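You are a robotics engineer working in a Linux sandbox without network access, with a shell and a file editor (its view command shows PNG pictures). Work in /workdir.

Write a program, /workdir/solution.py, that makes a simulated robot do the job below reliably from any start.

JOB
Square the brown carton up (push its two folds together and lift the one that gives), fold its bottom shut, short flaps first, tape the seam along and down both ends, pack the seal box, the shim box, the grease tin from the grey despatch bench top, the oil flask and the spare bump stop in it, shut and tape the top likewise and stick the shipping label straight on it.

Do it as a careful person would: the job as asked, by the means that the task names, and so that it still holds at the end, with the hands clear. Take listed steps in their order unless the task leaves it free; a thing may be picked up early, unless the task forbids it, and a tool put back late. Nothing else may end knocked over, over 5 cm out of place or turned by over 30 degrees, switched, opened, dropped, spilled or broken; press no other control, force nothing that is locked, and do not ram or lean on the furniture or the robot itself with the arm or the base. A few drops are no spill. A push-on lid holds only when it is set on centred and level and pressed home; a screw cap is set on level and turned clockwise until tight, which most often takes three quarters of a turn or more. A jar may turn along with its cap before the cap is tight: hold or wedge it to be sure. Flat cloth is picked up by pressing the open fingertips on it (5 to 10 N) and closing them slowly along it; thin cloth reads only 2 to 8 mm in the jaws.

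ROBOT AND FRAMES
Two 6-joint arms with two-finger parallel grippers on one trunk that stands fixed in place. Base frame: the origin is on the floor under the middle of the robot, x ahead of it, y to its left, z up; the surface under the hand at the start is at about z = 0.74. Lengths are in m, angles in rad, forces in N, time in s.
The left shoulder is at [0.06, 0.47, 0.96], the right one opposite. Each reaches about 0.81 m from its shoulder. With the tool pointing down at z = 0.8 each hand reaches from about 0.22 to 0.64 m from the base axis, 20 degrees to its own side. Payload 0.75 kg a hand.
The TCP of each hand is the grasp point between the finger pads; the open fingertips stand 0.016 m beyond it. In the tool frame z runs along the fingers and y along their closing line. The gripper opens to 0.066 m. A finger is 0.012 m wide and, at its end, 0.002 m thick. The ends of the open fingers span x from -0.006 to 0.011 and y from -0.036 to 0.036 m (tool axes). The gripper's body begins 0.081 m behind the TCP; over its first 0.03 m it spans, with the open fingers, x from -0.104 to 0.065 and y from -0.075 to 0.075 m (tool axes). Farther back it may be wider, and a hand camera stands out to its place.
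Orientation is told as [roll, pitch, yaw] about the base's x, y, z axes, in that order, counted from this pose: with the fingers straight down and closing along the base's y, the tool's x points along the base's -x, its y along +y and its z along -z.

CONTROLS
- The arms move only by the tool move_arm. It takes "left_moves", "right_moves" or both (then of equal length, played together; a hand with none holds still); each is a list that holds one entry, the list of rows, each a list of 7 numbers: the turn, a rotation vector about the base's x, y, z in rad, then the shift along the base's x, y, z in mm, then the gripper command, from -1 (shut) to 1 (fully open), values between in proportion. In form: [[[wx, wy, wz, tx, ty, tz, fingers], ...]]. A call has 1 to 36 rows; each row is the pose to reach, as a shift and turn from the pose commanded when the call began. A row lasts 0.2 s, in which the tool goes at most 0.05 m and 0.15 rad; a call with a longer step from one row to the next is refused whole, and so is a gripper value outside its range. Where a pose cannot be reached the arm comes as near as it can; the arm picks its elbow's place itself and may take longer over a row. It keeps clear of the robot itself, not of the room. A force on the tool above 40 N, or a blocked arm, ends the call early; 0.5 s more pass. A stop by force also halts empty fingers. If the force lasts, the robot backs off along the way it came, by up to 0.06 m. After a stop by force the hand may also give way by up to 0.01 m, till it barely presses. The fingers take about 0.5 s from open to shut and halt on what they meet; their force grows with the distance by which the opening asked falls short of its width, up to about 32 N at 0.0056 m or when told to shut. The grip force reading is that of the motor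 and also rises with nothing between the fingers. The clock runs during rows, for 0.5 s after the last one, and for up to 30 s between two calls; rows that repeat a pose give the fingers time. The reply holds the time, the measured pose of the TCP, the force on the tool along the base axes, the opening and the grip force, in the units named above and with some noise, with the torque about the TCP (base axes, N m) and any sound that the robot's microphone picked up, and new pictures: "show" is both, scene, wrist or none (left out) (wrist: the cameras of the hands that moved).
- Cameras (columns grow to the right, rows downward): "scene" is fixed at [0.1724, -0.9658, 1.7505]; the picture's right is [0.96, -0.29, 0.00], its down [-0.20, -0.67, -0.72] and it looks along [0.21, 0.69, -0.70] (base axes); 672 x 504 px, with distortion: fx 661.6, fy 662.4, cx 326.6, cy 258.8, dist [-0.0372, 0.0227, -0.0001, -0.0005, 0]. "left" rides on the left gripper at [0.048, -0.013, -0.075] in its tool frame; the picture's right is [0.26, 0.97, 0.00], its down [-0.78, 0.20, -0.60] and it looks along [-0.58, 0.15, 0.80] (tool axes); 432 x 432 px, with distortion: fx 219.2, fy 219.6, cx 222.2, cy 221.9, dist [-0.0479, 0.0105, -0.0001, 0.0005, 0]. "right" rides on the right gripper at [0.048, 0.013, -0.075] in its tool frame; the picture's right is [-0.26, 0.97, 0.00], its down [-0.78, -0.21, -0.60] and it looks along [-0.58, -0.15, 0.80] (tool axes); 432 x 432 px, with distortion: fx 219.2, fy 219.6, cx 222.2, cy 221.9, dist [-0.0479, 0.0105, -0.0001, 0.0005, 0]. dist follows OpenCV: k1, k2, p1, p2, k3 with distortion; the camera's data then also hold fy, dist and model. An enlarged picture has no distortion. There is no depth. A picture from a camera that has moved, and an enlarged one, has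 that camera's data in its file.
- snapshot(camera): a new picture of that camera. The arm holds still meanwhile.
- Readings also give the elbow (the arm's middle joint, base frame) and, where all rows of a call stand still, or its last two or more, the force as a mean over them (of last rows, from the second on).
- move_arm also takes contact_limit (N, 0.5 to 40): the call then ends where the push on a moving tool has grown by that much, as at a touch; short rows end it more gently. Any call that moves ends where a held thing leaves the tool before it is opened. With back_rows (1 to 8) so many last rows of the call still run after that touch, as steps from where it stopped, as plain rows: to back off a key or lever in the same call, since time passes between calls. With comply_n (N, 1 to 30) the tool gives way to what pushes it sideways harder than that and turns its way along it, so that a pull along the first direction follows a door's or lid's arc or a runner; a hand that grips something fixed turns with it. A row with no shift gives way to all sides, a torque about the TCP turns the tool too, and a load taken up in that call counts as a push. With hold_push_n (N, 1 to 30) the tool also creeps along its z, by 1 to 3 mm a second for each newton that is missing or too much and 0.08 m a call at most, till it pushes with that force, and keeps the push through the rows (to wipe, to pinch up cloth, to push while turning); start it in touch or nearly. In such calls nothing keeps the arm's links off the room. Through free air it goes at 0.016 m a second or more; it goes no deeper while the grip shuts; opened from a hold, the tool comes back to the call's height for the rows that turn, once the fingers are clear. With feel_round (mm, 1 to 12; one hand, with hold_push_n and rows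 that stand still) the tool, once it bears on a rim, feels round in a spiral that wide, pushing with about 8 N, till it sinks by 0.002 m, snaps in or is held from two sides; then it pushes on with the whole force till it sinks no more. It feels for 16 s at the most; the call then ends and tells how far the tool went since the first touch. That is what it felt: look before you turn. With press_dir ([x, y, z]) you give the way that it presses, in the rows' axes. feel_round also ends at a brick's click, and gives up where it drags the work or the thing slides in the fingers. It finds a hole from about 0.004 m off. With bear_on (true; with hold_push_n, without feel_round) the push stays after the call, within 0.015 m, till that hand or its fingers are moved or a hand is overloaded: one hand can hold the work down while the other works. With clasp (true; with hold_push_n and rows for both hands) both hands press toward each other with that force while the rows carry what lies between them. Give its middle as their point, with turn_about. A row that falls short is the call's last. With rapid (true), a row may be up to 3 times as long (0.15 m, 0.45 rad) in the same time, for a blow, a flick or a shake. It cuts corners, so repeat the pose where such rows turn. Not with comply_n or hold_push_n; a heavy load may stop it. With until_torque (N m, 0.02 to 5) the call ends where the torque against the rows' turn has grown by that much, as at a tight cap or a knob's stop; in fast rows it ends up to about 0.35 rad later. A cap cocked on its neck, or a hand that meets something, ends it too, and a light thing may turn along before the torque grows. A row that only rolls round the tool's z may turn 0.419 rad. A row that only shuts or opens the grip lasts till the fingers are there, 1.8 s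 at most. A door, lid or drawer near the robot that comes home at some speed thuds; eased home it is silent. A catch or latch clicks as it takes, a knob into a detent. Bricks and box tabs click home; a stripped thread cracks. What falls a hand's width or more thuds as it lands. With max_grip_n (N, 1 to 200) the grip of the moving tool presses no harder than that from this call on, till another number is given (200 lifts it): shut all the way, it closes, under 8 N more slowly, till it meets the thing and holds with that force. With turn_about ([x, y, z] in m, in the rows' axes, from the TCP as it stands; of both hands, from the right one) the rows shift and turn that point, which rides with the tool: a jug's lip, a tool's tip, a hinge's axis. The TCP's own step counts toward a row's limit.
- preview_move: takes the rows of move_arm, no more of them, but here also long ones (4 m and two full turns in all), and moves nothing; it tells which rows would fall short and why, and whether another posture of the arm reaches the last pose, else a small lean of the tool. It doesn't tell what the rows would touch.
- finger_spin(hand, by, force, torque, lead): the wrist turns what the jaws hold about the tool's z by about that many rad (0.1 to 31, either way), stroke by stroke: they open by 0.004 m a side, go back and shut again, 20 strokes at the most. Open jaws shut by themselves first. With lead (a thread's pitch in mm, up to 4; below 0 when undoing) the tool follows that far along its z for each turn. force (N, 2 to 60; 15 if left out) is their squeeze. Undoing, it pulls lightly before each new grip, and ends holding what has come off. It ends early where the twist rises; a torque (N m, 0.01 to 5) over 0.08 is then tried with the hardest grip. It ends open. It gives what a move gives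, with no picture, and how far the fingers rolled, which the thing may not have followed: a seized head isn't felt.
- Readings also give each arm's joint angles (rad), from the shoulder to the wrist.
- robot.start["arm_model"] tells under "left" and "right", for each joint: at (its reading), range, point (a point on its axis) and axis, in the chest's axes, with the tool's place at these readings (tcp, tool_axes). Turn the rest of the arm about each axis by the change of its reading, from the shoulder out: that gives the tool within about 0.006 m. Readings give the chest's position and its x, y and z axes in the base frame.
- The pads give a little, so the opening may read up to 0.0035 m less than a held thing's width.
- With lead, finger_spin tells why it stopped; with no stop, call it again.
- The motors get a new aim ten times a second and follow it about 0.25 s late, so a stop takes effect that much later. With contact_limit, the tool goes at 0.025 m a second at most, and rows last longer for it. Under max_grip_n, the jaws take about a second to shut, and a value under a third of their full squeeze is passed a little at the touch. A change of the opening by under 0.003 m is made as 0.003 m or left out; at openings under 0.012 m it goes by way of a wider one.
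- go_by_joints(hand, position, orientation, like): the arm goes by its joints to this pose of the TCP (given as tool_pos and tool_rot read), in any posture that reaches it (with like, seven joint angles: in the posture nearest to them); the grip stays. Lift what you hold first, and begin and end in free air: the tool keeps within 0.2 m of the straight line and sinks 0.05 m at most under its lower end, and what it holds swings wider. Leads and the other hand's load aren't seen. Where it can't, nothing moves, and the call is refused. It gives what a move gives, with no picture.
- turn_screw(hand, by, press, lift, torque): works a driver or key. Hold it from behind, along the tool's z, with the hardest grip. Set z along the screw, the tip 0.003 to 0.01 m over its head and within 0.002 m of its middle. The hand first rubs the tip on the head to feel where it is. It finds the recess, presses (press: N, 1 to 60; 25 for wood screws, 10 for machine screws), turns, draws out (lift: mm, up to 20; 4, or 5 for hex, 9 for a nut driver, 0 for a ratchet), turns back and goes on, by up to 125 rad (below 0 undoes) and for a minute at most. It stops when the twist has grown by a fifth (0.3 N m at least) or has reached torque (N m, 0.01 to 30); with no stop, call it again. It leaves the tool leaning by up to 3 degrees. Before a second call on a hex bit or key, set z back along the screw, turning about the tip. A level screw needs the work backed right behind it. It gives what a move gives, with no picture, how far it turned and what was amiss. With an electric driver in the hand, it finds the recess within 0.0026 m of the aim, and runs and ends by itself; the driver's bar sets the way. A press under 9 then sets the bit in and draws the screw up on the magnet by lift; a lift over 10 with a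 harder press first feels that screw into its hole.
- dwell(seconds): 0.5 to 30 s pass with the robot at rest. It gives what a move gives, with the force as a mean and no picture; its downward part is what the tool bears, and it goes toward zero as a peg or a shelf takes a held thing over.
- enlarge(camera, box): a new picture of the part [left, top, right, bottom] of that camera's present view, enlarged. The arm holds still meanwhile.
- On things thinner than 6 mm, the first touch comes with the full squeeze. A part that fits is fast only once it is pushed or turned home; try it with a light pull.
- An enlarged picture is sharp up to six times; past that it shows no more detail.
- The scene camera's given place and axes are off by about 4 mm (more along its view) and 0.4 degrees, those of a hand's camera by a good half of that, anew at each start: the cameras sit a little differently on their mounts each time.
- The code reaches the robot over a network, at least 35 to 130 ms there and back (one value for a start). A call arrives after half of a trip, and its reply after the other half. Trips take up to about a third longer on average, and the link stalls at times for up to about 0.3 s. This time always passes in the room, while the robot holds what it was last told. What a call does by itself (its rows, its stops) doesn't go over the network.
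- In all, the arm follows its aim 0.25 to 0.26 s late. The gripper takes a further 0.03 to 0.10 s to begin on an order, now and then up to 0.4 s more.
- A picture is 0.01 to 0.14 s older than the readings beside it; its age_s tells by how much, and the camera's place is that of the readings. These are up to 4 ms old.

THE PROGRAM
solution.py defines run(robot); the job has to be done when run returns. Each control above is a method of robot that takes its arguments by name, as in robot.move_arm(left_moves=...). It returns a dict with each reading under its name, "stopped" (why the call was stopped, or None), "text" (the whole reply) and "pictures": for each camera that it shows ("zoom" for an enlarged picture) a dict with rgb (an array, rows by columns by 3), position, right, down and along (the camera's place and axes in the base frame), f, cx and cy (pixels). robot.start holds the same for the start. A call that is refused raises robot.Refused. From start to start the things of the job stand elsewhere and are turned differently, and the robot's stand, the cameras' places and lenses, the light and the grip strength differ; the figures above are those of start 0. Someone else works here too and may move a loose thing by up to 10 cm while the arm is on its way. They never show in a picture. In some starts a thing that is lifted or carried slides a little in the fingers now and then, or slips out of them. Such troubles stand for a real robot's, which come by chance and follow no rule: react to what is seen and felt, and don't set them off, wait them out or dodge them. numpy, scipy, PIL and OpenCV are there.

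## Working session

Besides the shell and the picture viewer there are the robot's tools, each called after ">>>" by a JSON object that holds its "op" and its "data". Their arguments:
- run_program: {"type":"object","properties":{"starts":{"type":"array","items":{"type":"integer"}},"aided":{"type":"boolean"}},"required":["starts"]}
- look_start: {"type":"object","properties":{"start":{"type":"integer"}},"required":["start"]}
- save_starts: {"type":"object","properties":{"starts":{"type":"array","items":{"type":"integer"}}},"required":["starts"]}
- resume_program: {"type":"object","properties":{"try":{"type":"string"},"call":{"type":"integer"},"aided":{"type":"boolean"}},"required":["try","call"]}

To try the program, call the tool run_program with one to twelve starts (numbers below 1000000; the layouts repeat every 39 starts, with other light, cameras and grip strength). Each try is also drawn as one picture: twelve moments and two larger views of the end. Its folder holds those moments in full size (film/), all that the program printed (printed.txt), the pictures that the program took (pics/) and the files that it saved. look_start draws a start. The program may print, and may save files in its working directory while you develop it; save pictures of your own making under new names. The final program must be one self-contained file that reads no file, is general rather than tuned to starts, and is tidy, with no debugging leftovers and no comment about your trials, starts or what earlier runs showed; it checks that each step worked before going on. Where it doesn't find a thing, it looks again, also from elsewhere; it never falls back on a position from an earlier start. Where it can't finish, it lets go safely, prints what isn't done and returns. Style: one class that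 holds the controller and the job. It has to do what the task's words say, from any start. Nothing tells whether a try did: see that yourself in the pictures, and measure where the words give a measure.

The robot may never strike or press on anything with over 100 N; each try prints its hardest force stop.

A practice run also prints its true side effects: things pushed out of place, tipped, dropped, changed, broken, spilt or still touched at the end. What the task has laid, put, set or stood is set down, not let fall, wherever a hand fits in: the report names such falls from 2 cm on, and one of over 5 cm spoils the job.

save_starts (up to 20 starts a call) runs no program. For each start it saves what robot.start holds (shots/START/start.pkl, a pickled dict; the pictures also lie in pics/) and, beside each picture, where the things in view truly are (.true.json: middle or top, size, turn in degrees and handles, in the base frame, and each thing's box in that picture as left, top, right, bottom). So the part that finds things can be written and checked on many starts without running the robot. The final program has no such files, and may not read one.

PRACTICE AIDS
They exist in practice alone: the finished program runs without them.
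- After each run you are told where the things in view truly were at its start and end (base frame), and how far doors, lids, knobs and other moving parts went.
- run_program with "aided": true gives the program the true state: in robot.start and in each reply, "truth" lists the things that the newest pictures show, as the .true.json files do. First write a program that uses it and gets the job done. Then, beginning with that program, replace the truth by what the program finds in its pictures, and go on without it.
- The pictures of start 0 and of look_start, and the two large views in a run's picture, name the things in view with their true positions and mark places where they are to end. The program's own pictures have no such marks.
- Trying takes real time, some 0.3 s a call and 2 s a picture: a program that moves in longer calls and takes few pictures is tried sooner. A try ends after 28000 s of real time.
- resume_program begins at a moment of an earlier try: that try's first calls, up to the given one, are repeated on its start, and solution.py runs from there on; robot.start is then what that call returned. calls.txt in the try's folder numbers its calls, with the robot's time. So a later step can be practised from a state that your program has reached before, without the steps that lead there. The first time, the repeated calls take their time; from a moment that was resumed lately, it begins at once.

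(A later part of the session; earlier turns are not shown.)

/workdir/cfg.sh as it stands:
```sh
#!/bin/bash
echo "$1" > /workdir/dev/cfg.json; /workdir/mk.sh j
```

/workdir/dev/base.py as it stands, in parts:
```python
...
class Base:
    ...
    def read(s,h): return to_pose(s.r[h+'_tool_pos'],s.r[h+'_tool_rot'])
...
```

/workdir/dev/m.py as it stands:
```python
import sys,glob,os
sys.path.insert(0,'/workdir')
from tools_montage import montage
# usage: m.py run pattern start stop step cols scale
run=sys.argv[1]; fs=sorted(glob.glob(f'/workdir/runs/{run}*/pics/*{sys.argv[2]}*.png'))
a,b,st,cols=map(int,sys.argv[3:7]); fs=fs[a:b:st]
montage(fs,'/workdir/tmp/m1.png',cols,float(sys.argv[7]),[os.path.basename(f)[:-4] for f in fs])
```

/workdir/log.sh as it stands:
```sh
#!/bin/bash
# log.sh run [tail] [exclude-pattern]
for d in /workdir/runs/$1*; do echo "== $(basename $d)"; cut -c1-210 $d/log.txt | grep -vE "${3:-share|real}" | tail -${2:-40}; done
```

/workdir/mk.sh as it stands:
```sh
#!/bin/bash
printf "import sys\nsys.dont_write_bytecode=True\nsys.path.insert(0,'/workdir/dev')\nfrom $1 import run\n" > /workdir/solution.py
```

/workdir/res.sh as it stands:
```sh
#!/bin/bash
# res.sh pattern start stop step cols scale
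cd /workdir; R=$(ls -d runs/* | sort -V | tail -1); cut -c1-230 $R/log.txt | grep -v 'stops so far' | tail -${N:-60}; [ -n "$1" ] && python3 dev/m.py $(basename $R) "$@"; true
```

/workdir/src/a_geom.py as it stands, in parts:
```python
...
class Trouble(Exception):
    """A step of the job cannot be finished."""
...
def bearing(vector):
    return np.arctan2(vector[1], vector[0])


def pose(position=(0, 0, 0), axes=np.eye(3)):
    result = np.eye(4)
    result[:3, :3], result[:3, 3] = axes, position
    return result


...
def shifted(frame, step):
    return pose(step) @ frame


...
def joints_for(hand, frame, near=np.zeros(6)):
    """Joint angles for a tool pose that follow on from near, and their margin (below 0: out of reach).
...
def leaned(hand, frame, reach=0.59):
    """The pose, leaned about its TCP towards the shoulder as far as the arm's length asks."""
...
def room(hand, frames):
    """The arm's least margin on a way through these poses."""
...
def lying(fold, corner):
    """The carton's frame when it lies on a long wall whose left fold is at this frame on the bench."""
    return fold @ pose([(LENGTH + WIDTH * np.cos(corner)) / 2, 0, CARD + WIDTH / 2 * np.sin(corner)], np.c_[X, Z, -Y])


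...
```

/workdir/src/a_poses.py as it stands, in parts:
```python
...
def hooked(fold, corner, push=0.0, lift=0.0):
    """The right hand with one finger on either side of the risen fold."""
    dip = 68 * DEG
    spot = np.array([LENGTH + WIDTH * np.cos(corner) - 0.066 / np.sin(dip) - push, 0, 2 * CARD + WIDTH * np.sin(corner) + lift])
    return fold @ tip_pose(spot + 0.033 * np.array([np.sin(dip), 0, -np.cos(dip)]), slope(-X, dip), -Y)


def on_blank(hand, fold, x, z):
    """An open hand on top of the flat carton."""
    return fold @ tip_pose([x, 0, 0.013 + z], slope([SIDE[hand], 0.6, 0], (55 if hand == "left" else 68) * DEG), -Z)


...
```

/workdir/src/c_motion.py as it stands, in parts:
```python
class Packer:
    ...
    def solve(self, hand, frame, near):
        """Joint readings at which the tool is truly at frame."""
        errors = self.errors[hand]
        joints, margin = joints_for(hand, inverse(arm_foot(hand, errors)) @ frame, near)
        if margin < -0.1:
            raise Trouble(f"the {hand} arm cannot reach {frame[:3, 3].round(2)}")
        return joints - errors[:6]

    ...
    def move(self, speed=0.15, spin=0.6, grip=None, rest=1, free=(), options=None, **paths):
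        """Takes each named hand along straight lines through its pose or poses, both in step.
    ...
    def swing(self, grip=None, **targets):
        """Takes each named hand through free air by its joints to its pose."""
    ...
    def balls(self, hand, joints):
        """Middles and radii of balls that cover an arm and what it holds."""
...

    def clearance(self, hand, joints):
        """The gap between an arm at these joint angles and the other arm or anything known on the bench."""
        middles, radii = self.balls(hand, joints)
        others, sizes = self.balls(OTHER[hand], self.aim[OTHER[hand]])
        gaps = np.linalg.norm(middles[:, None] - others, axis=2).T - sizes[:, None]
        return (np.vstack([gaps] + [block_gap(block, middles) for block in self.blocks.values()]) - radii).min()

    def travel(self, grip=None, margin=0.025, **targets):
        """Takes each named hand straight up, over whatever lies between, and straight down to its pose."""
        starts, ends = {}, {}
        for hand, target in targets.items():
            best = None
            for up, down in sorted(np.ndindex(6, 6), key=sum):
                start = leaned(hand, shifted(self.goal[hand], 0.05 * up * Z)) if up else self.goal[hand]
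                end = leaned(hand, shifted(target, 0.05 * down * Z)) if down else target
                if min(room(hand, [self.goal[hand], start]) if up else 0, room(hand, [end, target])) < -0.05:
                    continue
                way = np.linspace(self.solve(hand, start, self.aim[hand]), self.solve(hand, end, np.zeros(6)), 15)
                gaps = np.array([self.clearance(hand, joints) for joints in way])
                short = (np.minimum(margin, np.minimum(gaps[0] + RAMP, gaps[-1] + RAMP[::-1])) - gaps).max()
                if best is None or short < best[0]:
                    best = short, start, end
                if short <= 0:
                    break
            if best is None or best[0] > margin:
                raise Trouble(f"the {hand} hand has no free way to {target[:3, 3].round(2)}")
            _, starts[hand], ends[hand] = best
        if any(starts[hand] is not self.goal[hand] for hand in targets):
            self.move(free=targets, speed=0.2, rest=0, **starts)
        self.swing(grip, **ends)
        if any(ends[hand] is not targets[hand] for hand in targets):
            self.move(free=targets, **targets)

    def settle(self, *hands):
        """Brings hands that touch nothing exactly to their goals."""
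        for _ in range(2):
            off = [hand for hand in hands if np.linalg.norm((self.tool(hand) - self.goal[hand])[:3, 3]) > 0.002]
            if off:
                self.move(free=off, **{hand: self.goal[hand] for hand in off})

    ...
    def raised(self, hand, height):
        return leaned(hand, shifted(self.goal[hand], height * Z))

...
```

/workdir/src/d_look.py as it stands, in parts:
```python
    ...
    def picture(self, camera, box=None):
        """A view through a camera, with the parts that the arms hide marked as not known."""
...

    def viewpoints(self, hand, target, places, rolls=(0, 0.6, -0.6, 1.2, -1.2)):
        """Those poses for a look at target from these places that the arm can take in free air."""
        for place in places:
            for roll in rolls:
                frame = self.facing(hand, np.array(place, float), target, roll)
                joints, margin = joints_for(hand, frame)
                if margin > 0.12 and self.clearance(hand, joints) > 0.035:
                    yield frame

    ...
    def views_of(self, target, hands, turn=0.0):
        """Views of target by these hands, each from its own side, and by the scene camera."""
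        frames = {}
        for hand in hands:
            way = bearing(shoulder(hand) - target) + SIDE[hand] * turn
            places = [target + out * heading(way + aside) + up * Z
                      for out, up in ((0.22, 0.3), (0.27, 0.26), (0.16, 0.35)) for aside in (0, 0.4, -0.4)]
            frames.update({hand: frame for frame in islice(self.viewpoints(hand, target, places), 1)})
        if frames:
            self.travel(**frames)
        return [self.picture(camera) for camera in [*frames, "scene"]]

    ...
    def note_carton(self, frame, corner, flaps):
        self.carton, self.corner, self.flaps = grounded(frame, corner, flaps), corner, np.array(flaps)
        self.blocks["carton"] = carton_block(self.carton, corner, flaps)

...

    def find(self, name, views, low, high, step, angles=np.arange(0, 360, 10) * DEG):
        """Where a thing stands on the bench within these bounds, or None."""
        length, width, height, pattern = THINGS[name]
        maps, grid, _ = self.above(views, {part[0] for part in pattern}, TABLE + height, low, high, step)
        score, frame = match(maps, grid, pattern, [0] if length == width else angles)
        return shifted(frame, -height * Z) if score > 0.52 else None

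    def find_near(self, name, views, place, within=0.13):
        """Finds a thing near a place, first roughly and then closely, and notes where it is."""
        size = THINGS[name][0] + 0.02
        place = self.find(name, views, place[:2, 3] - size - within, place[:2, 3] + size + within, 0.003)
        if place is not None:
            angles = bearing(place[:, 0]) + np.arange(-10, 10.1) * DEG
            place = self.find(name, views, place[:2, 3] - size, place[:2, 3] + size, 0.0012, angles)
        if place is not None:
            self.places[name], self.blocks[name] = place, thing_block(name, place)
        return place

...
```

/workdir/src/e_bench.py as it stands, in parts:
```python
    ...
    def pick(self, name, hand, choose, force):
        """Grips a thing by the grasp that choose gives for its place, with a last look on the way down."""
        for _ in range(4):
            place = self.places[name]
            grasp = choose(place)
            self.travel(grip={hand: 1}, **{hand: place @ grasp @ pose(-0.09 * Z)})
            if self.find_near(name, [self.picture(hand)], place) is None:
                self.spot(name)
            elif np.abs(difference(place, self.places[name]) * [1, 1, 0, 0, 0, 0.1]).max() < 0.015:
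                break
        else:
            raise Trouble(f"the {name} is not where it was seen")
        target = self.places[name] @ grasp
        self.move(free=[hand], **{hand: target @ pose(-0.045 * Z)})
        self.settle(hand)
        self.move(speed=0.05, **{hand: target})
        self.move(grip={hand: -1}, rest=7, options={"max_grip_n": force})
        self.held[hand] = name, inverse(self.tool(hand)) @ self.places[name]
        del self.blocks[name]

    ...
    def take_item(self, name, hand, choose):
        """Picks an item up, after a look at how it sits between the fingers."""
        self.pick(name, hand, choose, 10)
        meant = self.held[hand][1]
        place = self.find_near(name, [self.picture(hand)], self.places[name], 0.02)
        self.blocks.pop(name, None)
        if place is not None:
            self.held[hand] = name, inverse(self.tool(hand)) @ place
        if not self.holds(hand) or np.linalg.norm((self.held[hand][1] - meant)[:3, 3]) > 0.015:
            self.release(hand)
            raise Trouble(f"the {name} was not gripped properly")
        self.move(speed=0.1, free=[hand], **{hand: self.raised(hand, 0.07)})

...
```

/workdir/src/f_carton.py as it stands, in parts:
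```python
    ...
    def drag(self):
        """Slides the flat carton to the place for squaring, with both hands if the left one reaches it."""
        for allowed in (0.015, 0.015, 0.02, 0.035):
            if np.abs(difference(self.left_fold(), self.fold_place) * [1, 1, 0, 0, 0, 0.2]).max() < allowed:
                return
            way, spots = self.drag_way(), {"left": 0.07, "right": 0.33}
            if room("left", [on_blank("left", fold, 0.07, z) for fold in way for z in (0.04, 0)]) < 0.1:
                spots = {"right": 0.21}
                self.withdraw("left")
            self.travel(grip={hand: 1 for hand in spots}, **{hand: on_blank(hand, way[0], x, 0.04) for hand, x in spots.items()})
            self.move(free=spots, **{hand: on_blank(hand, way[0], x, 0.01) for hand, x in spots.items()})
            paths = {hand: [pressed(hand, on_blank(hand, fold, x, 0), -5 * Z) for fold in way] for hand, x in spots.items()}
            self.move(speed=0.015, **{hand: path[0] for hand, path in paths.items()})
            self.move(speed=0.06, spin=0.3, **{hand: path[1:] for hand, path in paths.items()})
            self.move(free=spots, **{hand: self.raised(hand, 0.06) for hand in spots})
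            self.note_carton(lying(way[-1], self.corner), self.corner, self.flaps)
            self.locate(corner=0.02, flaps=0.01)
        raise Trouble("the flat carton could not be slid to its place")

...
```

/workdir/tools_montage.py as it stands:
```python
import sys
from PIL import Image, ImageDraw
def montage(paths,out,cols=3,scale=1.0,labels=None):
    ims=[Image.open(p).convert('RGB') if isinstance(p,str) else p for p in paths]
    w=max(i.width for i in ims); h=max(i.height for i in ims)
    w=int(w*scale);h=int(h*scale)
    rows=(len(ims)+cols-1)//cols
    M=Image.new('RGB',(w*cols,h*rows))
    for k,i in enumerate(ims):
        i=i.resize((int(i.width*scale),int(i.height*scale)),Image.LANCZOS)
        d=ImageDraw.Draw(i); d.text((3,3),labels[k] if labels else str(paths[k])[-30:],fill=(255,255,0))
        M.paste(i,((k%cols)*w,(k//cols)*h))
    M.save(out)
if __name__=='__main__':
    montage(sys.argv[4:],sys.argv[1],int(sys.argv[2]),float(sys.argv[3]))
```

>>> {"op": "run_program", "data": {"starts": [12,0], "aided": true}}

```text
start 12: the program ran to its end; ended at 110 s after 49 calls; force stops 0; side effects: none; picture: runs/054_start12/film.png
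truly, at the start (base frame, m): brown carton middle [0.393, -0.043, 0.742], turned -109.0 degrees; seal box middle [0.37, 0.384, 0.756], turned 96.0 degrees; brown carton inside top [0.351, -0.029, 0.828], turned -109.0 degrees; shim box middle [0.231, 0.133, 0.751], turned 71.0 degrees; grease tin middle [0.39, 0.162, 0.753], turned 116.0 degrees; oil flask middle [0.443, 0.287, 0.755], turned -93.0 degrees; spare bump stop middle [0.238, 0.268, 0.76], turned -1.0 degrees; shipping label middle [0.554, 0.245, 0.815], turned -72.0 degrees; brown carton left wall middle [0.405, -0.01, 0.749], turned to 2.0 degrees (shut 90.0, open 0.0); brown carton front bottom flap middle [0.305, -0.013, 0.742], turned to 0.0 degrees (shut 90.0, open 0.0); brown carton left bottom flap middle [0.32, 0.019, 0.749], turned to 0.0 degrees (shut 90.0, open 0.0); brown carton back wall middle [0.338, -0.204, 0.752], turned to 178.0 degrees (shut 90.0, open 0.0); brown carton back bottom flap middle [0.249, -0.173, 0.752], turned to 0.0 degrees (shut 90.0, open 0.0); brown carton left top flap middle [0.49, -0.039, 0.749], turned to 0.0 degrees (shut 90.0, open 0.0); brown carton front top flap middle [0.482, -0.074, 0.742], turned to 0.0 degrees (shut 90.0, open 0.0); label feeder middle [0.579, 0.253, 0.777], turned -72.0 degrees
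truly, at the end (base frame, m): brown carton middle [0.393, -0.043, 0.742], turned -109.0 degrees; seal box middle [0.37, 0.384, 0.756], turned 96.0 degrees; brown carton inside top [0.351, -0.029, 0.828], turned -109.0 degrees; shim box middle [0.231, 0.133, 0.751], turned 71.0 degrees; grease tin middle [0.39, 0.162, 0.753], turned 116.0 degrees; oil flask middle [0.443, 0.287, 0.755], turned -93.0 degrees; spare bump stop middle [0.238, 0.268, 0.76], turned -1.0 degrees; shipping label middle [0.554, 0.245, 0.815], turned -72.0 degrees; label feeder middle [0.579, 0.253, 0.777], turned -72.0 degrees; brown carton left bottom flap middle [0.32, 0.019, 0.749], turned to 0.0 degrees (shut 90.0, open 0.0); brown carton left wall middle [0.405, -0.01, 0.749], turned to 2.0 degrees (shut 90.0, open 0.0); red tape gun middle [0.451, -0.486, 0.769], turned -1.0 degrees; brown carton left top flap middle [0.49, -0.039, 0.749], turned to 0.0 degrees (shut 90.0, open 0.0); brown carton front bottom flap middle [0.305, -0.013, 0.742], turned to 0.0 degrees (shut 90.0, open 0.0); brown carton right wall middle [0.327, -0.237, 0.745], turned to 2.0 degrees (shut 90.0, open 0.0); brown carton right top flap middle [0.412, -0.266, 0.745], turned to -0.0 degrees (shut 90.0, open 0.0)
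truly, parts that move: brown carton left wall turns from 90 (shut) to 0 (open) degrees: 2 at the start, 2 to 2 on the way, 2 at the end; brown carton front bottom flap turns from 90 (shut) to 0 (open) degrees: 0 at the start, 0 to 0 on the way, 0 at the end; brown carton left bottom flap turns from 90 (shut) to 0 (open) degrees: 0 at the start, 0 to 0 on the way, 0 at the end; brown carton back wall turns from 90 (shut) to 0 (open) degrees: 178 at the start, 178 to 178 on the way, 178 at the end; brown carton back bottom flap turns from 90 (shut) to 0 (open) degrees: 0 at the start, 0 to 0 on the way, 0 at the end; brown carton left top flap turns from 90 (shut) to 0 (open) degrees: 0 at the start, 0 to 0 on the way, 0 at the end; brown carton front top flap turns from 90 (shut) to 0 (open) degrees: 0 at the start, 0 to 0 on the way, 0 at the end; brown carton back top flap turns from 90 (shut) to 0 (open) degrees: 0 at the start, 0 to 0 on the way, 0 at the end

start 0: the program ran to its end; ended at 263 s after 153 calls; force stops 0; side effects: none; picture: runs/054_start0/film.png
truly, at the start (base frame, m): brown carton middle [0.384, -0.157, 0.742], turned -57.0 degrees; seal box middle [0.587, 0.26, 0.756], turned -176.0 degrees; brown carton inside top [0.346, -0.181, 0.828], turned -57.0 degrees; shim box middle [0.296, 0.164, 0.751], turned -44.0 degrees; grease tin middle [0.374, 0.075, 0.753], turned -70.0 degrees; oil flask middle [0.383, 0.272, 0.755], turned -150.0 degrees; spare bump stop middle [0.506, 0.104, 0.76], turned -136.0 degrees; shipping label middle [0.638, 0.106, 0.815], turned -61.0 degrees; brown carton left wall middle [0.365, -0.128, 0.749], turned to 2.0 degrees (shut 90.0, open 0.0); brown carton left bottom flap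 middle [0.289, -0.176, 0.749], turned to 0.0 degrees (shut 90.0, open 0.0); brown carton front bottom flap middle [0.305, -0.208, 0.742], turned to 0.0 degrees (shut 90.0, open 0.0); brown carton left top flap middle [0.44, -0.079, 0.749], turned to 0.0 degrees (shut 90.0, open 0.0); brown carton front top flap middle [0.463, -0.107, 0.742], turned to 0.0 degrees (shut 90.0, open 0.0); brown carton back wall middle [0.475, -0.3, 0.752], turned to 178.0 degrees (shut 90.0, open 0.0); brown carton back bottom flap middle [0.396, -0.351, 0.752], turned to 0.0 degrees (shut 90.0, open 0.0); brown carton back top flap middle [0.554, -0.25, 0.752], turned to 0.0 degrees (shut 90.0, open 0.0)
truly, at the end (base frame, m): seal box middle [0.587, 0.26, 0.756], turned -176.0 degrees; brown carton inside top [0.287, -0.065, 0.828], turned -76.0 degrees; shim box middle [0.469, 0.244, 0.751], turned -28.0 degrees; grease tin middle [0.262, 0.22, 0.753], turned 165.0 degrees; oil flask middle [0.411, 0.345, 0.755], turned 159.0 degrees; spare bump stop middle [0.527, 0.364, 0.76], turned -118.0 degrees; shipping label middle [0.638, 0.106, 0.815], turned -61.0 degrees; brown carton back bottom flap middle [0.281, -0.242, 0.752], turned to 0.0 degrees (shut 90.0, open 0.0); brown carton left wall middle [0.321, -0.02, 0.749], turned to 2.0 degrees (shut 90.0, open 0.0); brown carton right bottom flap middle [0.294, -0.275, 0.745], turned to -0.0 degrees (shut 90.0, open 0.0); brown carton left bottom flap middle [0.234, -0.042, 0.749], turned to 0.0 degrees (shut 90.0, open 0.0); brown carton front bottom flap middle [0.239, -0.077, 0.742], turned to 0.0 degrees (shut 90.0, open 0.0); brown carton back wall middle [0.372, -0.218, 0.752], turned to 178.0 degrees (shut 90.0, open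 0.0); brown carton left top flap middle [0.408, 0.003, 0.749], turned to 0.0 degrees (shut 90.0, open 0.0); brown carton right wall middle [0.381, -0.253, 0.745], turned to 2.0 degrees (shut 90.0, open 0.0); brown carton front top flap middle [0.421, -0.03, 0.742], turned to 0.0 degrees (shut 90.0, open 0.0)
truly, parts that move: brown carton left wall turns from 90 (shut) to 0 (open) degrees: 2 at the start, 2 to 2 on the way, 2 at the end; brown carton left bottom flap turns from 90 (shut) to 0 (open) degrees: 0 at the start, 0 to 0 on the way, 0 at the end; brown carton front bottom flap turns from 90 (shut) to 0 (open) degrees: 0 at the start, 0 to 0 on the way, 0 at the end; brown carton left top flap turns from 90 (shut) to 0 (open) degrees: 0 at the start, 0 to 0 on the way, 0 at the end; brown carton front top flap turns from 90 (shut) to 0 (open) degrees: 0 at the start, 0 to 0 on the way, 0 at the end; brown carton back wall turns from 90 (shut) to 0 (open) degrees: 178 at the start, 178 to 178 on the way, 178 at the end; brown carton back bottom flap turns from 90 (shut) to 0 (open) degrees: 0 at the start, 0 to 0 on the way, 0 at the end; brown carton back top flap turns from 90 (shut) to 0 (open) degrees: 0 at the start, 0 to 0 on the way, 0 at the end
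```

```bash
cd /workdir; ./log.sh 054 45 'share|real|find|set_down'|cut -c1-170
```

```text
== 054_start0
[46 90] plan (0.35,0.06,-90) (0.38,-0.08,-38) (0.35,-0.03,-83) edges 0.24 0.39 t 1.7 ['shim box', 'grease tin', 'oil flask', 'spare bump stop']
[47 98] CK survey 47
[113 201] CK clear 113
[123 220] locate [ 0.355 -0.148] -75 err [ 5. -5. -1. -0.] moved [ 5. -3. 15.] th 2/2 [0 0 0 0] [0 0 0 0 0 0 0 0]
[133 234] locate [ 0.356 -0.143] -76 err [ 5. -5. -1. -0.] moved [ 6.  2. 14.] th 2/2 [0 0 0 0] [0 0 0 0 0 0 0 0]
[143 248] locate [ 0.356 -0.142] -76 err [ 5. -5. -1. -0.] moved [ 6.  3. 14.] th 2/2 [0 0 0 0] [0 0 0 0 0 0 0 0]
[153 263] locate [ 0.356 -0.142] -76 err [ 5. -6. -1. -0.] moved [ 6.  3. 14.] th 2/2 [0 0 0 0] [0 0 0 0 0 0 0 0]
[153 263] RECOVER the flat carton could not be slid to its place ['attempt', 'square', 'drag']
[153 263] L [ 0.294 -0.008  0.993] e[ 1. -0. -0.] F[-6 10 -2] o0.0659 R [ 0.257 -0.26   0.993] e[-1. -0. -0.] F[5 6 1] o0.0659
== 054_start12
[43 93] plan (0.39,0.10,-98) (0.37,-0.10,-38) (0.35,-0.03,-83) edges 0.20 0.50 t 2.7 ['shim box', 'grease tin', 'oil flask', 'spare bump stop']
[44 103] CK survey 44
[49 110] RECOVER the oil flask cannot be gripped as planned ['park', 'take_item', 'pick', '<lambda>', 'checked']
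[49 110] L [0.457 0.33  0.852] e[ 0. -3.  0.] F[1 0 4] o0.0659 R [ 0.261 -0.48   1.06 ] e[ 1. -0. -0.] F[-4  1 -5] o0.0659
```

```bash
cd /workdir; ./log.sh 054_start12 16 xx | cut -c1-150; ./res.sh left -2 99 1 2 1.5 >/dev/null
```

```text
== 054_start12
[43 93] find seal box [0.38 0.38] 96 err [10. -4.] 0 
[43 93] find shim box [0.24  0.129] 72 err [ 9. -4.] 1 
[43 93] find grease tin [0.4   0.159] 0 err [10. -3.]  
[43 93] find oil flask [0.453 0.282] -94 err [10. -5.] -1 
[43 93] find spare bump stop [0.248 0.266] 0 err [10. -2.]  
[43 93] find label [0.564 0.24 ] 18 err [10. -5.] 0 
[43 93] find tape gun [ 0.458 -0.493] 4 err [ 7. -7.] 5 
[43 93] plan (0.39,0.10,-98) (0.37,-0.10,-38) (0.35,-0.03,-83) edges 0.20 0.50 t 2.7 ['shim box', 'grease tin', 'oil flask', 'spare bump stop']
[44 103] CK survey 44
[44 103]   real 84
[46 105] find oil flask [0.453 0.282] -94 err [10. -5.] -1 
[49 110] find oil flask [0.456 0.303] 86 err [13. 16.] -1 
[49 110] RECOVER the oil flask cannot be gripped as planned ['park', 'take_item', 'pick', '<lambda>', 'checked']
[49 110] L [0.457 0.33  0.852] e[ 0. -3.  0.] F[1 0 4] o0.0659 R [ 0.261 -0.48   1.06 ] e[ 1. -0. -0.] F[-4  1 -5] o0.0659
```

View /workdir/tmp/m1.png

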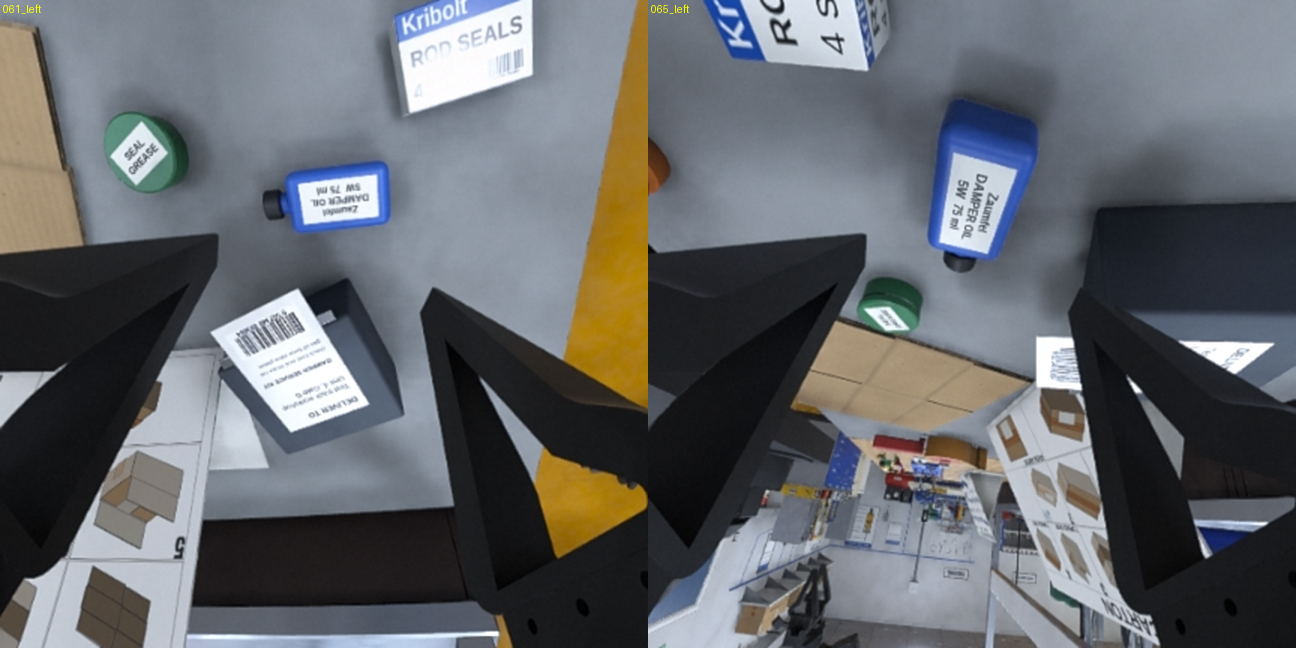

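```bash
cd /workdir; python3 - <<'E'
p='src/a_poses.py'; t=open(p).read()
t=t.replace('(55 if hand == "left" else 68) * DEG','68 * DEG')
open(p,'w').write(t)
p='src/d_look.py'; t=open(p).read()
t=t.replace('''low, high, step, angles=np.arange(0, 360, 10) * DEG):''','''low, high, step, angles):''')
t=t.replace('''place, within=0.13):
        """Finds a thing near a place, first roughly and then closely, and notes where it is."""
        size = THINGS[name][0] + 0.02
        place = self.find(name, views, place[:2, 3] - size - within, place[:2, 3] + size + within, 0.003)
''','''place, within=0.13, degrees=180):
        """Finds a thing near a place and heading, first roughly and then closely, and notes where it is."""
        size, angles = THINGS[name][0] + 0.02, bearing(place[:, 0]) + np.arange(-degrees, degrees + 1, 10) * DEG
        place = self.find(name, views, place[:2, 3] - size - within, place[:2, 3] + size + within, 0.003, angles)
''')
open(p,'w').write(t)
p='src/e_bench.py'; t=open(p).read()
t=t.replace("[self.picture(hand)], place) is None","[self.picture(hand)], place, 0.02, 10) is None").replace("self.places[name], 0.02)","self.places[name], 0.02, 20)")
open(p,'w').write(t)
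E
./cfg.sh '{"resume":["054_start0","clear"],"stop":"turn","fatal":true,"film":["carry","fold_long_flaps","fold_short_flaps","run_tape"],"split":{"carry":2},"verbose":["stand","bottom","turn"]}'
```

```text
(no output)
```

>>> {"op": "resume_program", "data": {"try": "054_start0", "call": 113, "aided": true}}

```text
start 0: the program ran to its end; ended at 222 s after 11 calls; force stops 1, the hardest at 42 N; side effects: none; picture: runs/055_start0/film.png
truly, at the start (base frame, m): brown carton middle [0.384, -0.157, 0.742], turned -57.0 degrees; seal box middle [0.587, 0.26, 0.756], turned -176.0 degrees; brown carton inside top [0.346, -0.181, 0.828], turned -57.0 degrees; shim box middle [0.296, 0.164, 0.751], turned -44.0 degrees; grease tin middle [0.374, 0.075, 0.753], turned -70.0 degrees; oil flask middle [0.383, 0.272, 0.755], turned -150.0 degrees; spare bump stop middle [0.506, 0.104, 0.76], turned -136.0 degrees; shipping label middle [0.638, 0.106, 0.815], turned -61.0 degrees; brown carton left wall middle [0.365, -0.128, 0.749], turned to 2.0 degrees (shut 90.0, open 0.0); brown carton left bottom flap middle [0.289, -0.176, 0.749], turned to 0.0 degrees (shut 90.0, open 0.0); brown carton front bottom flap middle [0.305, -0.208, 0.742], turned to 0.0 degrees (shut 90.0, open 0.0); brown carton left top flap middle [0.44, -0.079, 0.749], turned to 0.0 degrees (shut 90.0, open 0.0); brown carton front top flap middle [0.463, -0.107, 0.742], turned to 0.0 degrees (shut 90.0, open 0.0); brown carton back wall middle [0.475, -0.3, 0.752], turned to 178.0 degrees (shut 90.0, open 0.0); brown carton back bottom flap middle [0.396, -0.351, 0.752], turned to 0.0 degrees (shut 90.0, open 0.0); brown carton back top flap middle [0.554,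 -0.25, 0.752], turned to 0.0 degrees (shut 90.0, open 0.0)
truly, at the end (base frame, m): seal box middle [0.587, 0.26, 0.756], turned -176.0 degrees; brown carton inside top [0.254, -0.153, 0.828], turned -35.0 degrees; shim box middle [0.469, 0.244, 0.751], turned -28.0 degrees; oil flask middle [0.411, 0.345, 0.755], turned 159.0 degrees; spare bump stop middle [0.527, 0.364, 0.76], turned -118.0 degrees; shipping label middle [0.638, 0.106, 0.815], turned -61.0 degrees; brown carton left top flap middle [0.302, -0.023, 0.749], turned to 0.0 degrees (shut 90.0, open 0.0); brown carton left bottom flap middle [0.199, -0.17, 0.749], turned to 0.0 degrees (shut 90.0, open 0.0); brown carton front bottom flap middle [0.225, -0.193, 0.742], turned to 0.0 degrees (shut 90.0, open 0.0); brown carton left wall middle [0.25, -0.096, 0.749], turned to 2.0 degrees (shut 90.0, open 0.0); brown carton front top flap middle [0.333, -0.04, 0.742], turned to 0.0 degrees (shut 90.0, open 0.0); brown carton back bottom flap middle [0.365, -0.291, 0.752], turned to 0.0 degrees (shut 90.0, open 0.0); brown carton back wall middle [0.418, -0.214, 0.752], turned to 178.0 degrees (shut 90.0, open 0.0); brown carton right bottom flap middle [0.396, -0.308, 0.745], turned to -0.0 degrees (shut 90.0, open 0.0); brown carton back top flap middle [0.472, -0.137, 0.752], turned to 0.0 degrees (shut 90.0, open 0.0)
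truly, parts that move: brown carton left wall turns from 90 (shut) to 0 (open) degrees: 2 at the start, 2 to 2 on the way, 2 at the end; brown carton left bottom flap turns from 90 (shut) to 0 (open) degrees: 0 at the start, 0 to 0 on the way, 0 at the end; brown carton front bottom flap turns from 90 (shut) to 0 (open) degrees: 0 at the start, 0 to 0 on the way, 0 at the end; brown carton left top flap turns from 90 (shut) to 0 (open) degrees: 0 at the start, 0 to 0 on the way, 0 at the end; brown carton front top flap turns from 90 (shut) to 0 (open) degrees: 0 at the start, 0 to 0 on the way, 0 at the end; brown carton back wall turns from 90 (shut) to 0 (open) degrees: 178 at the start, 178 to 178 on the way, 178 at the end; brown carton back bottom flap turns from 90 (shut) to 0 (open) degrees: 0 at the start, 0 to 0 on the way, 0 at the end; brown carton back top flap turns from 90 (shut) to 0 (open) degrees: 0 at the start, 0 to 0 on the way, 0 at the end
```

```bash
cd /workdir; ./log.sh 055 200 'share|real|set_down'|cut -c1-150 | sed 's/ o0.06[0-9]*//g' | head -120
```

```text
== 055_start0
[124 222] text ['left hand out of reach, approached as far as the arm can: row 4 (row 4: the arm would meet the other arm; short by 0.017 m and 0.07 r
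[124 222] locate [ 0.35  -0.145] -90 err [  1.  20.  -1. -55.] moved [0. 0. 0.] th 2/2 [0 0 0 0] [0 0 0 0 0 0 0 0]
[124 222] RECOVER a move was stopped (stopped in row 5 (left hand): the force on the tool passed its limit at 42 N (the readings are from after the st
[124 222] L [ 0.284 -0.037  0.989] e[0. 0. 0.] F[ 3 -8  2] R [ 0.246 -0.222  0.985] e[0. 0. 0.] F[2 5 2]
```

```bash
cd /workdir; python3 - <<'E'
p='src/c_motion.py'; t=open(p).read()
t=t.replace('''    def clearance(self, hand, joints):
        """The gap between an arm at these joint angles and the other arm or anything known on the bench."""
        middles, radii = self.balls(hand, joints)
        others, sizes = self.balls(OTHER[hand], self.aim[OTHER[hand]])
        gaps = np.linalg.norm(middles[:, None] - others, axis=2).T - sizes[:, None]
''','''    def clearance(self, hand, joints, other):
        """The gap between an arm and anything known on the bench or the other arm, at these joint angles of both."""
        middles, radii = self.balls(hand, joints)
        others, sizes = self.balls(OTHER[hand], other)
        gaps = np.linalg.norm(middles[:, None] - others, axis=2).T - sizes[:, None] - 0.02
''')
a=t.index('    def travel('); b=t.index('    def settle')
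t=t[:a]+'''    def travel(self, grip=None, margin=0.025, **targets):
        """Takes each named hand straight up, over whatever lies between, and straight down to its pose."""
        starts, ends = {}, {}
        ways = {hand: np.linspace(self.aim[hand], self.solve(hand, targets[hand], np.zeros(6)) if hand in targets else self.aim[hand], 15)
                for hand in SIDE}
        for hand, target in targets.items():
            best = None
            for up, down in sorted(np.ndindex(6, 6), key=sum):
                start = leaned(hand, shifted(self.goal[hand], 0.05 * up * Z)) if up else self.goal[hand]
                end = leaned(hand, shifted(target, 0.05 * down * Z)) if down else target
                if min(room(hand, [self.goal[hand], start]) if up else 0, room(hand, [end, target])) < -0.05:
                    continue
                way = np.linspace(self.solve(hand, start, self.aim[hand]), self.solve(hand, end, np.zeros(6)), 15)
                gaps = np.array([self.clearance(hand, *both) for both in zip(way, ways[OTHER[hand]])])
                short = (np.minimum(margin, np.minimum(gaps[0] + RAMP, gaps[-1] + RAMP[::-1])) - gaps).max()
                if best is None or short < best[0]:
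                    best = short, start, end, way
                if short <= 0:
                    break
            if best is None or best[0] > margin:
                raise Trouble(f"the {hand} hand has no free way to {target[:3, 3].round(2)}")
            _, starts[hand], ends[hand], ways[hand] = best
        if any(starts[hand] is not self.goal[hand] for hand in targets):
            self.move(free=targets, speed=0.2, rest=0, **starts)
        self.swing(grip, **ends)
        if any(ends[hand] is not targets[hand] for hand in targets):
            self.move(free=targets, **targets)

'''+t[b:]
open(p,'w').write(t)
p='src/d_look.py'; t=open(p).read()
t=t.replace('''rolls=(0, 0.6, -0.6, 1.2, -1.2)):
        """Those poses for a look at target from these places that the arm can take in free air."""
''','''rolls=(0, 0.6, -0.6, 1.2, -1.2), other=None):
        """Those poses for a look at target from these places that the arm can take in free air."""
        other = self.aim[OTHER[hand]] if other is None else joints_for(OTHER[hand], other)[0]
''').replace("self.clearance(hand, joints) > 0.035","self.clearance(hand, joints, other) > 0.035")
t=t.replace('''            frames.update({hand: frame for frame in islice(self.viewpoints(hand, target, places), 1)})''','''            for frame in islice(self.viewpoints(hand, target, places, other=frames.get(OTHER[hand])), 1):
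                frames[hand] = frame''').replace("((0.22, 0.3), (0.27, 0.26), (0.16, 0.35))","((0.25, 0.29), (0.29, 0.26), (0.19, 0.35))")
open(p,'w').write(t)
p='src/f_carton.py'; t=open(p).read()
a=t.index("            self.move(free=spots, **{hand: on_blank(hand, way[0], x, 0.01)"); b=t.index("            self.note_carton(lying(way[-1]")
t=t[:a]+'''            paths, press = {hand: [on_blank(hand, fold, x, 0.002) for fold in way] for hand, x in spots.items()}, {"hold_push_n": 4}
            self.move(speed=0.05, free=spots, **{hand: shifted(path[0], 0.006 * Z) for hand, path in paths.items()})
            self.move(speed=0.015, rest=10, options=press, **{hand: path[0] for hand, path in paths.items()})
            self.move(speed=0.06, spin=0.3, options=press, **{hand: path[1:] for hand, path in paths.items()})
            self.move(free=spots, **{hand: self.raised(hand, 0.06) for hand in spots})
'''+t[b:]
open(p,'w').write(t)
E
./cfg.sh '{"resume":["054_start0","clear"],"stop":"turn","fatal":true,"film":["carry","fold_long_flaps","fold_short_flaps","run_tape"],"split":{"carry":2},"verbose":["square","stand","bottom","turn"]}'
```

```text
(no output)
```

>>> {"op": "resume_program", "data": {"try": "054_start0", "call": 113, "aided": true}}

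```text
start 0: the program ran to its end; ended at 255 s after 30 calls; force stops 0; side effects: w carton right is still touched; w carton back is still touched; w carton left is still touched; picture: runs/056_start0/film.png
truly, at the start (base frame, m): brown carton middle [0.384, -0.157, 0.742], turned -57.0 degrees; seal box middle [0.587, 0.26, 0.756], turned -176.0 degrees; brown carton inside top [0.346, -0.181, 0.828], turned -57.0 degrees; shim box middle [0.296, 0.164, 0.751], turned -44.0 degrees; grease tin middle [0.374, 0.075, 0.753], turned -70.0 degrees; oil flask middle [0.383, 0.272, 0.755], turned -150.0 degrees; spare bump stop middle [0.506, 0.104, 0.76], turned -136.0 degrees; shipping label middle [0.638, 0.106, 0.815], turned -61.0 degrees; brown carton left wall middle [0.365, -0.128, 0.749], turned to 2.0 degrees (shut 90.0, open 0.0); brown carton left bottom flap middle [0.289, -0.176, 0.749], turned to 0.0 degrees (shut 90.0, open 0.0); brown carton front bottom flap middle [0.305, -0.208, 0.742], turned to 0.0 degrees (shut 90.0, open 0.0); brown carton left top flap middle [0.44, -0.079, 0.749], turned to 0.0 degrees (shut 90.0, open 0.0); brown carton front top flap middle [0.463, -0.107, 0.742], turned to 0.0 degrees (shut 90.0, open 0.0); brown carton back wall middle [0.475, -0.3, 0.752], turned to 178.0 degrees (shut 90.0, open 0.0); brown carton back bottom flap middle [0.396, -0.351, 0.752], turned to 0.0 degrees (shut 90.0, open 0.0); brown carton back top flap middle [0.554, -0.25, 0.752], turned to 0.0 degrees (shut 90.0, open 0.0)
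truly, at the end (base frame, m): brown carton middle [0.37, -0.026, 0.787], turned -83.0 degrees; seal box middle [0.587, 0.26, 0.756], turned -176.0 degrees; brown carton inside top [0.322, 0.001, 0.867], turned -83.0 degrees; shim box middle [0.469, 0.244, 0.751], turned -28.0 degrees; grease tin middle [0.262, 0.22, 0.753], turned 165.0 degrees; oil flask middle [0.411, 0.345, 0.755], turned 159.0 degrees; spare bump stop middle [0.527, 0.364, 0.76], turned -118.0 degrees; shipping label middle [0.638, 0.106, 0.815], turned -61.0 degrees; brown carton left wall middle [0.366, 0.009, 0.78], turned to 2.0 degrees (shut 90.0, open 0.0); brown carton right wall middle [0.392, -0.214, 0.867], turned to 2.0 degrees (shut 90.0, open 0.0); brown carton left top flap middle [0.455, 0.019, 0.78], turned to 0.0 degrees (shut 90.0, open 0.0); brown carton left bottom flap middle [0.277, -0.002, 0.78], turned to 0.0 degrees (shut 90.0, open 0.0); brown carton right top flap middle [0.482, -0.203, 0.867], turned to -0.0 degrees (shut 90.0, open 0.0); brown carton back wall middle [0.388, -0.179, 0.86], turned to 178.0 degrees (shut 90.0, open 0.0); brown carton front top flap middle [0.463, -0.015, 0.787], turned to 0.0 degrees (shut 90.0, open 0.0); brown carton right bottom flap middle [0.303, -0.224, 0.867], turned to -0.0 degrees (shut 90.0, open 0.0)
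truly, parts that move: brown carton left wall turns from 90 (shut) to 0 (open) degrees: 2 at the start, 2 to 2.1 on the way, 2 at the end; brown carton left bottom flap turns from 90 (shut) to 0 (open) degrees: 0 at the start, 0 to 0 on the way, 0 at the end; brown carton front bottom flap turns from 90 (shut) to 0 (open) degrees: 0 at the start, 0 to 0.1 on the way, 0.1 at the end; brown carton left top flap turns from 90 (shut) to 0 (open) degrees: 0 at the start, 0 to 0 on the way, 0 at the end; brown carton front top flap turns from 90 (shut) to 0 (open) degrees: 0 at the start, 0 to 0 on the way, 0 at the end; brown carton back wall turns from 90 (shut) to 0 (open) degrees: 178 at the start, 178 to 178 on the way, 178 at the end; brown carton back bottom flap turns from 90 (shut) to 0 (open) degrees: 0 at the start, 0 to 0 on the way, 0 at the end; brown carton back top flap turns from 90 (shut) to 0 (open) degrees: 0 at the start, 0 to 0 on the way, 0 at the end
```

```bash
cd /workdir; ./log.sh 056 200 'share|real|set_down|swing'|cut -c1-150 | sed 's/ o0.06[0-9]*//g' | head -130
```

```text
== 056_start0
[116 211]   drag L [0.261 0.241 1.062] e[1. 1. 2.] F[ 1 -1 -4] R [ 0.436 -0.242  0.777] e[-1.  0.  1.] F[-4 -1  3]
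[117 214]   drag L [0.261 0.24  1.063] e[1. 0. 3.] F[ 2 -1 -3] R [ 0.438 -0.242  0.77 ] e[ 1.  1. -1.] F[-4 -3  8]
[118 217]   drag L [0.261 0.24  1.063] e[1. 0. 3.] F[ 2 -1 -2] R [ 0.363 -0.148  0.771] e[15.  5. -0.] F[7 2 4]
[119 218]   drag L [0.261 0.24  1.063] e[1. 0. 3.] F[ 2 -1 -1] R [ 0.35  -0.147  0.819] e[  2.   6. -12.] F[ 0  0 -8]
[123 221] locate [ 0.385 -0.149] -63 err [ 5. -5. -1. -0.] moved [35. -4. 27.] th 2/2 [0 0 0 0] [0 0 0 0 0 0 0 0]
[125 226]   drag L [ 0.319 -0.027  0.776] e[-0.  0. -0.] F[ 2 -2  4] R [ 0.443 -0.264  0.779] e[ 0. -1.  2.] F[2 0 4]
[126 229]   drag L [ 0.319 -0.03   0.765] e[-0. -3. -6.] F[-3  5  8] R [ 0.444 -0.261  0.769] e[ 2.  2. -1.] F[-4 -4  9]
[127 232]   drag L [ 0.364 -0.014  0.763] e[16. -8. -7.] F[-3  8 14] R [ 0.375 -0.272  0.771] e[27.  1.  1.] F[10 -5  8]
[128 233]   drag L [ 0.358 -0.011  0.813] e[  9.  -4. -18.] F[ 5 -7 -4] R [ 0.349 -0.266  0.814] e[  1.   7. -17.] F[-1  0 -6]
[132 235] locate [ 0.374 -0.146] -85 err [ 5. -6. -1. -0.] moved [24. -1.  5.] th 2/2 [0 0 0 0] [0 0 0 0 0 0 0 0]
[134 242]   open_blank L [0.355 0.083 0.766] e[-0. -0.  2.] F[ 1 -2  4] R [ 0.392 -0.376  0.767] e[-0.  0. -0.] F[-6  0  5]
[135 244]   open_blank L [0.354 0.084 0.755] e[-1.  1. -1.] F[-2  3  5] R [ 0.392 -0.376  0.76 ] e[-0.  0.  1.] F[-6 -1  5]
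[136 246]   open_blank L [0.36  0.064 0.757] e[3. 3. 2.] F[-6 10  7] R [ 0.395 -0.361  0.758] e[ 4. -9. -1.] F[ 7 -6 -7]
[137 247]   open_blank L [0.362 0.065 0.759] e[5. 3. 4.] F[ 7 -4 -1] R [ 0.392 -0.351  0.773] e[ 2. -6. -0.] F[ 7 -4 -7]
[138 248]   open_blank L [0.362 0.065 0.76 ] e[5. 2. 4.] F[ 5 -3 -1] R [ 0.393 -0.346  0.791] e[ 3. -8.  0.] F[ 8 -5 -8]
[139 249]   open_blank L [0.362 0.065 0.76 ] e[5. 2. 5.] F[ 6 -2 -1] R [ 0.394 -0.342  0.813] e[  5. -10.  -0.] F[ 8 -5 -8]
[140 251]   open_blank L [0.363 0.066 0.761] e[6. 3. 6.] F[3 0 2] R [ 0.395 -0.337  0.84 ] e[  7. -17.  -0.] F[ -1 -12  -3]
[141 252]   open_blank L [0.363 0.069 0.762] e[6. 4. 7.] F[3 2 5] R [ 0.397 -0.326  0.877] e[ 11. -24.   1.] F[  0 -13  -3]
[142 254]   open_blank L [0.365 0.074 0.762] e[8. 8. 8.] F[-5 13 10] R [ 0.407 -0.312  0.907] e[ 23. -41.   5.] F[  0 -23   4]
[143 255] text ['stopped in row 4 (right hand): the arm was blocked (hand on something outside); the commanded pose is now the measured one']
[143 255]   open_blank L [0.366 0.075 0.763] e[9. 8. 9.] F[0 0 3] R [ 0.414 -0.31   0.915] e[ 33. -80.  -5.] F[-3  0  2]
[143 255] RECOVER a move was stopped (stopped in row 4 (right hand): the arm was blocked (hand on something outside); the commanded pose is now the me
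[143 255] L [0.366 0.075 0.763] e[0. 0. 0.] F[0 0 3] R [ 0.414 -0.31   0.915] e[0. 0. 0.] F[-3  0  2]
```

```bash
cd /workdir; head -32 runs/030*/log.txt | cut -c1-170 | sed 's/ o0.06[0-9]*//g'; python3 - <<'E'
import glob,sys
sys.path.insert(0,'/workdir')
from tools_montage import montage
fs=sorted(glob.glob('/workdir/runs/056_start0/film/*.png'))[-1:]
montage(fs,'/workdir/tmp/m1.png',1,1.2,[f[-12:] for f in fs])
E
```

```text
[3 7] down L [0.371 0.078 0.756] e[ 1. -2. -0.] F[-5  6  4] R [ 0.371 -0.382  0.76 ] e[ 1. -1.  1.] F[-3  0  4]
[4 9] push L [0.375 0.066 0.755] e[5. 8. 0.] F[-9 16  8] R [ 0.376 -0.37   0.759] e[  6. -13.   0.] F[  5 -11  -6]
[5 9]  C [ 0.37  -0.151  0.747] x [-0.01 -1.    0.  ] z [-1.    0.01  0.  ] th2 b[? ? ? 0] t[0 -0 0 0]
[6 10] L [0.378 0.069 0.756] e[ 8. 10.  0.] F[ 6  0 -4] R [ 0.376 -0.365  0.772] e[  6. -15.  -1.] F[  5 -10  -8]
[7 10] 6 C [ 0.375 -0.147  0.752] x [-0.01 -1.    0.02] z [-1.    0.01  0.  ] th4 b[? ? ? 0] t[0 -0 0 0]
[8 11] L [0.38  0.071 0.756] e[10. 11.  1.] F[ 5  2 -2] R [ 0.377 -0.36   0.79 ] e[  7. -17.  -1.] F[  5 -11  -8]
[9 11] 12 C [ 0.376 -0.144  0.761] x [-0.01 -1.   -0.  ] z [-1.    0.01  0.  ] th12 b[? ? ? 0] t[0 -0 0 0]
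[10 13] L [0.38  0.072 0.756] e[10. 12.  0.] F[ 4  2 -3] R [ 0.378 -0.353  0.814] e[  8. -16.   1.] F[  6 -10  -5]
[11 13] 20 C [ 0.376 -0.14   0.774] x [-0.02 -1.    0.  ] z [-1.    0.02  0.  ] th20 b[? ? ? 0] t[0 -0 0 0]
[12 14] L [0.381 0.072 0.756] e[11. 13.  0.] F[ 4  2 -4] R [ 0.377 -0.339  0.843] e[  7. -15.   2.] F[-1 -9 -2]
[13 14] 30 C [ 0.376 -0.133  0.788] x [-0.02 -1.   -0.  ] z [-1.    0.02  0.  ] th31 b[? ? 0 0] t[0 -0 0 0]
[14 16] L [0.38  0.071 0.756] e[10. 10.  1.] F[ 8 -2 -4] R [ 0.374 -0.314  0.877] e[ 4. -7.  1.] F[ 0 -4 -4]
[15 16] 45 C [ 0.377 -0.122  0.807] x [-0.01 -1.   -0.01] z [-1.    0.01  0.  ] th47 b[? ? 0 0] t[0 -0 0 0]
[16 18] L [0.379 0.069 0.756] e[9. 6. 2.] F[4 1 0] R [ 0.375 -0.28   0.905] e[ 5. -5.  2.] F[ 0 -4 -2]
[17 18] 60 C [ 0.376 -0.107  0.821] x [-0.01 -1.   -0.02] z [-1.    0.01 -0.  ] th63 b[? ? 0 0] t[0 -0 0 0]
[18 20] L [0.378 0.066 0.757] e[8. 3. 4.] F[ 3 -1 12] R [ 0.374 -0.238  0.923] e[ 4. -4.  3.] F[ 2 -2 -3]
[19 20] 75 C [ 0.375 -0.088  0.831] x [-0.01 -1.   -0.04] z [-1.    0.01 -0.  ] th80 b[? -0 0 0] t[? -0 ? 0]
[22 24] released C [ 0.375 -0.147  0.773] x [-0.   -1.   -0.03] z [-1.  0.  0.] th20 b[0 ? ? 0] t[-0 ? ? 0]
[25 30] hooked L [0.374 0.071 0.758] e[4. 1. 4.] F[ 4 -1 -4] R [ 0.377 -0.314  0.808] e[ 5. -7.  1.] F[-7 -6  4]
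[26 30]  C [ 0.376 -0.144  0.775] x [ 0.   -1.   -0.04] z [-1. -0. -0.] th21 b[? -0 0 0] t[? -0 0 ?]
[27 34] L [0.377 0.075 0.758] e[7. 5. 3.] F[ 3  2 -3] R [ 0.381 -0.139  0.919] e[ 8.  2. 12.] F[-6 -7 10]
[28 34] 92 C [ 0.379 -0.049  0.832] x [ 0.01 -1.   -0.04] z [-1.   -0.01  0.  ] th102 b[? -0 ? 0] t[? -0 0 0]
[29 36] L [0.371 0.212 0.935] e[1. 0. 1.] F[ 1 -1 -6] R [ 0.38  -0.138  0.916] e[8. 3. 9.] F[-3 -3  6]
[30 36] alone C [ 0.378 -0.048  0.828] x [ 0.01 -1.    0.  ] z [-1.   -0.01 -0.  ] th100 b[? -0 0 0] t[? -0 0 ?]
[31 40] L [0.372 0.212 0.937] e[ 2. -0.  2.] F[ 1 -1 -5] R [ 0.384 -0.031  0.875] e[12. -5. 22.] F[-14 -23  24]
[32 40] 137 C [0.386 0.027 0.804] x [-0.02 -1.    0.  ] z [-1.    0.02 -0.  ] th135 b[0 -0 0 ?] t[? -0 -10 ?]
[35 44] free C [ 0.377 -0.055  0.827] x [-0.07 -1.   -0.  ] z [-1.    0.07  0.  ] th78 b[? -0 0 0] t[? -0 -1 ?]
[36 45] CK squared 36
[39 52] text ['stopped in row 3 (right hand): the force on the tool passed its limit at 45 N (the readings are from after the stop); the commanded pose is now the measure
[40 54] clasp L [0.373 0.09  0.856] e[ 4. -3.  3.] F[-3  7 -2] R [ 0.353 -0.193  0.878] e[3. 4. 1.] F[-4 -6  3]
[41 58] L [0.424 0.081 0.923] e[10.  1.  9.] F[-5  8  4] R [ 0.4   -0.195  0.916] e[ 4. -1.  2.] F[-6 -6  3]
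[42 58] stood C [ 0.372 -0.053  0.9  ] x [-0.2  -0.98 -0.02] z [-0.01 -0.02  1.  ] th100 b[? -0 0 0] t[? -0 ? 3]
```

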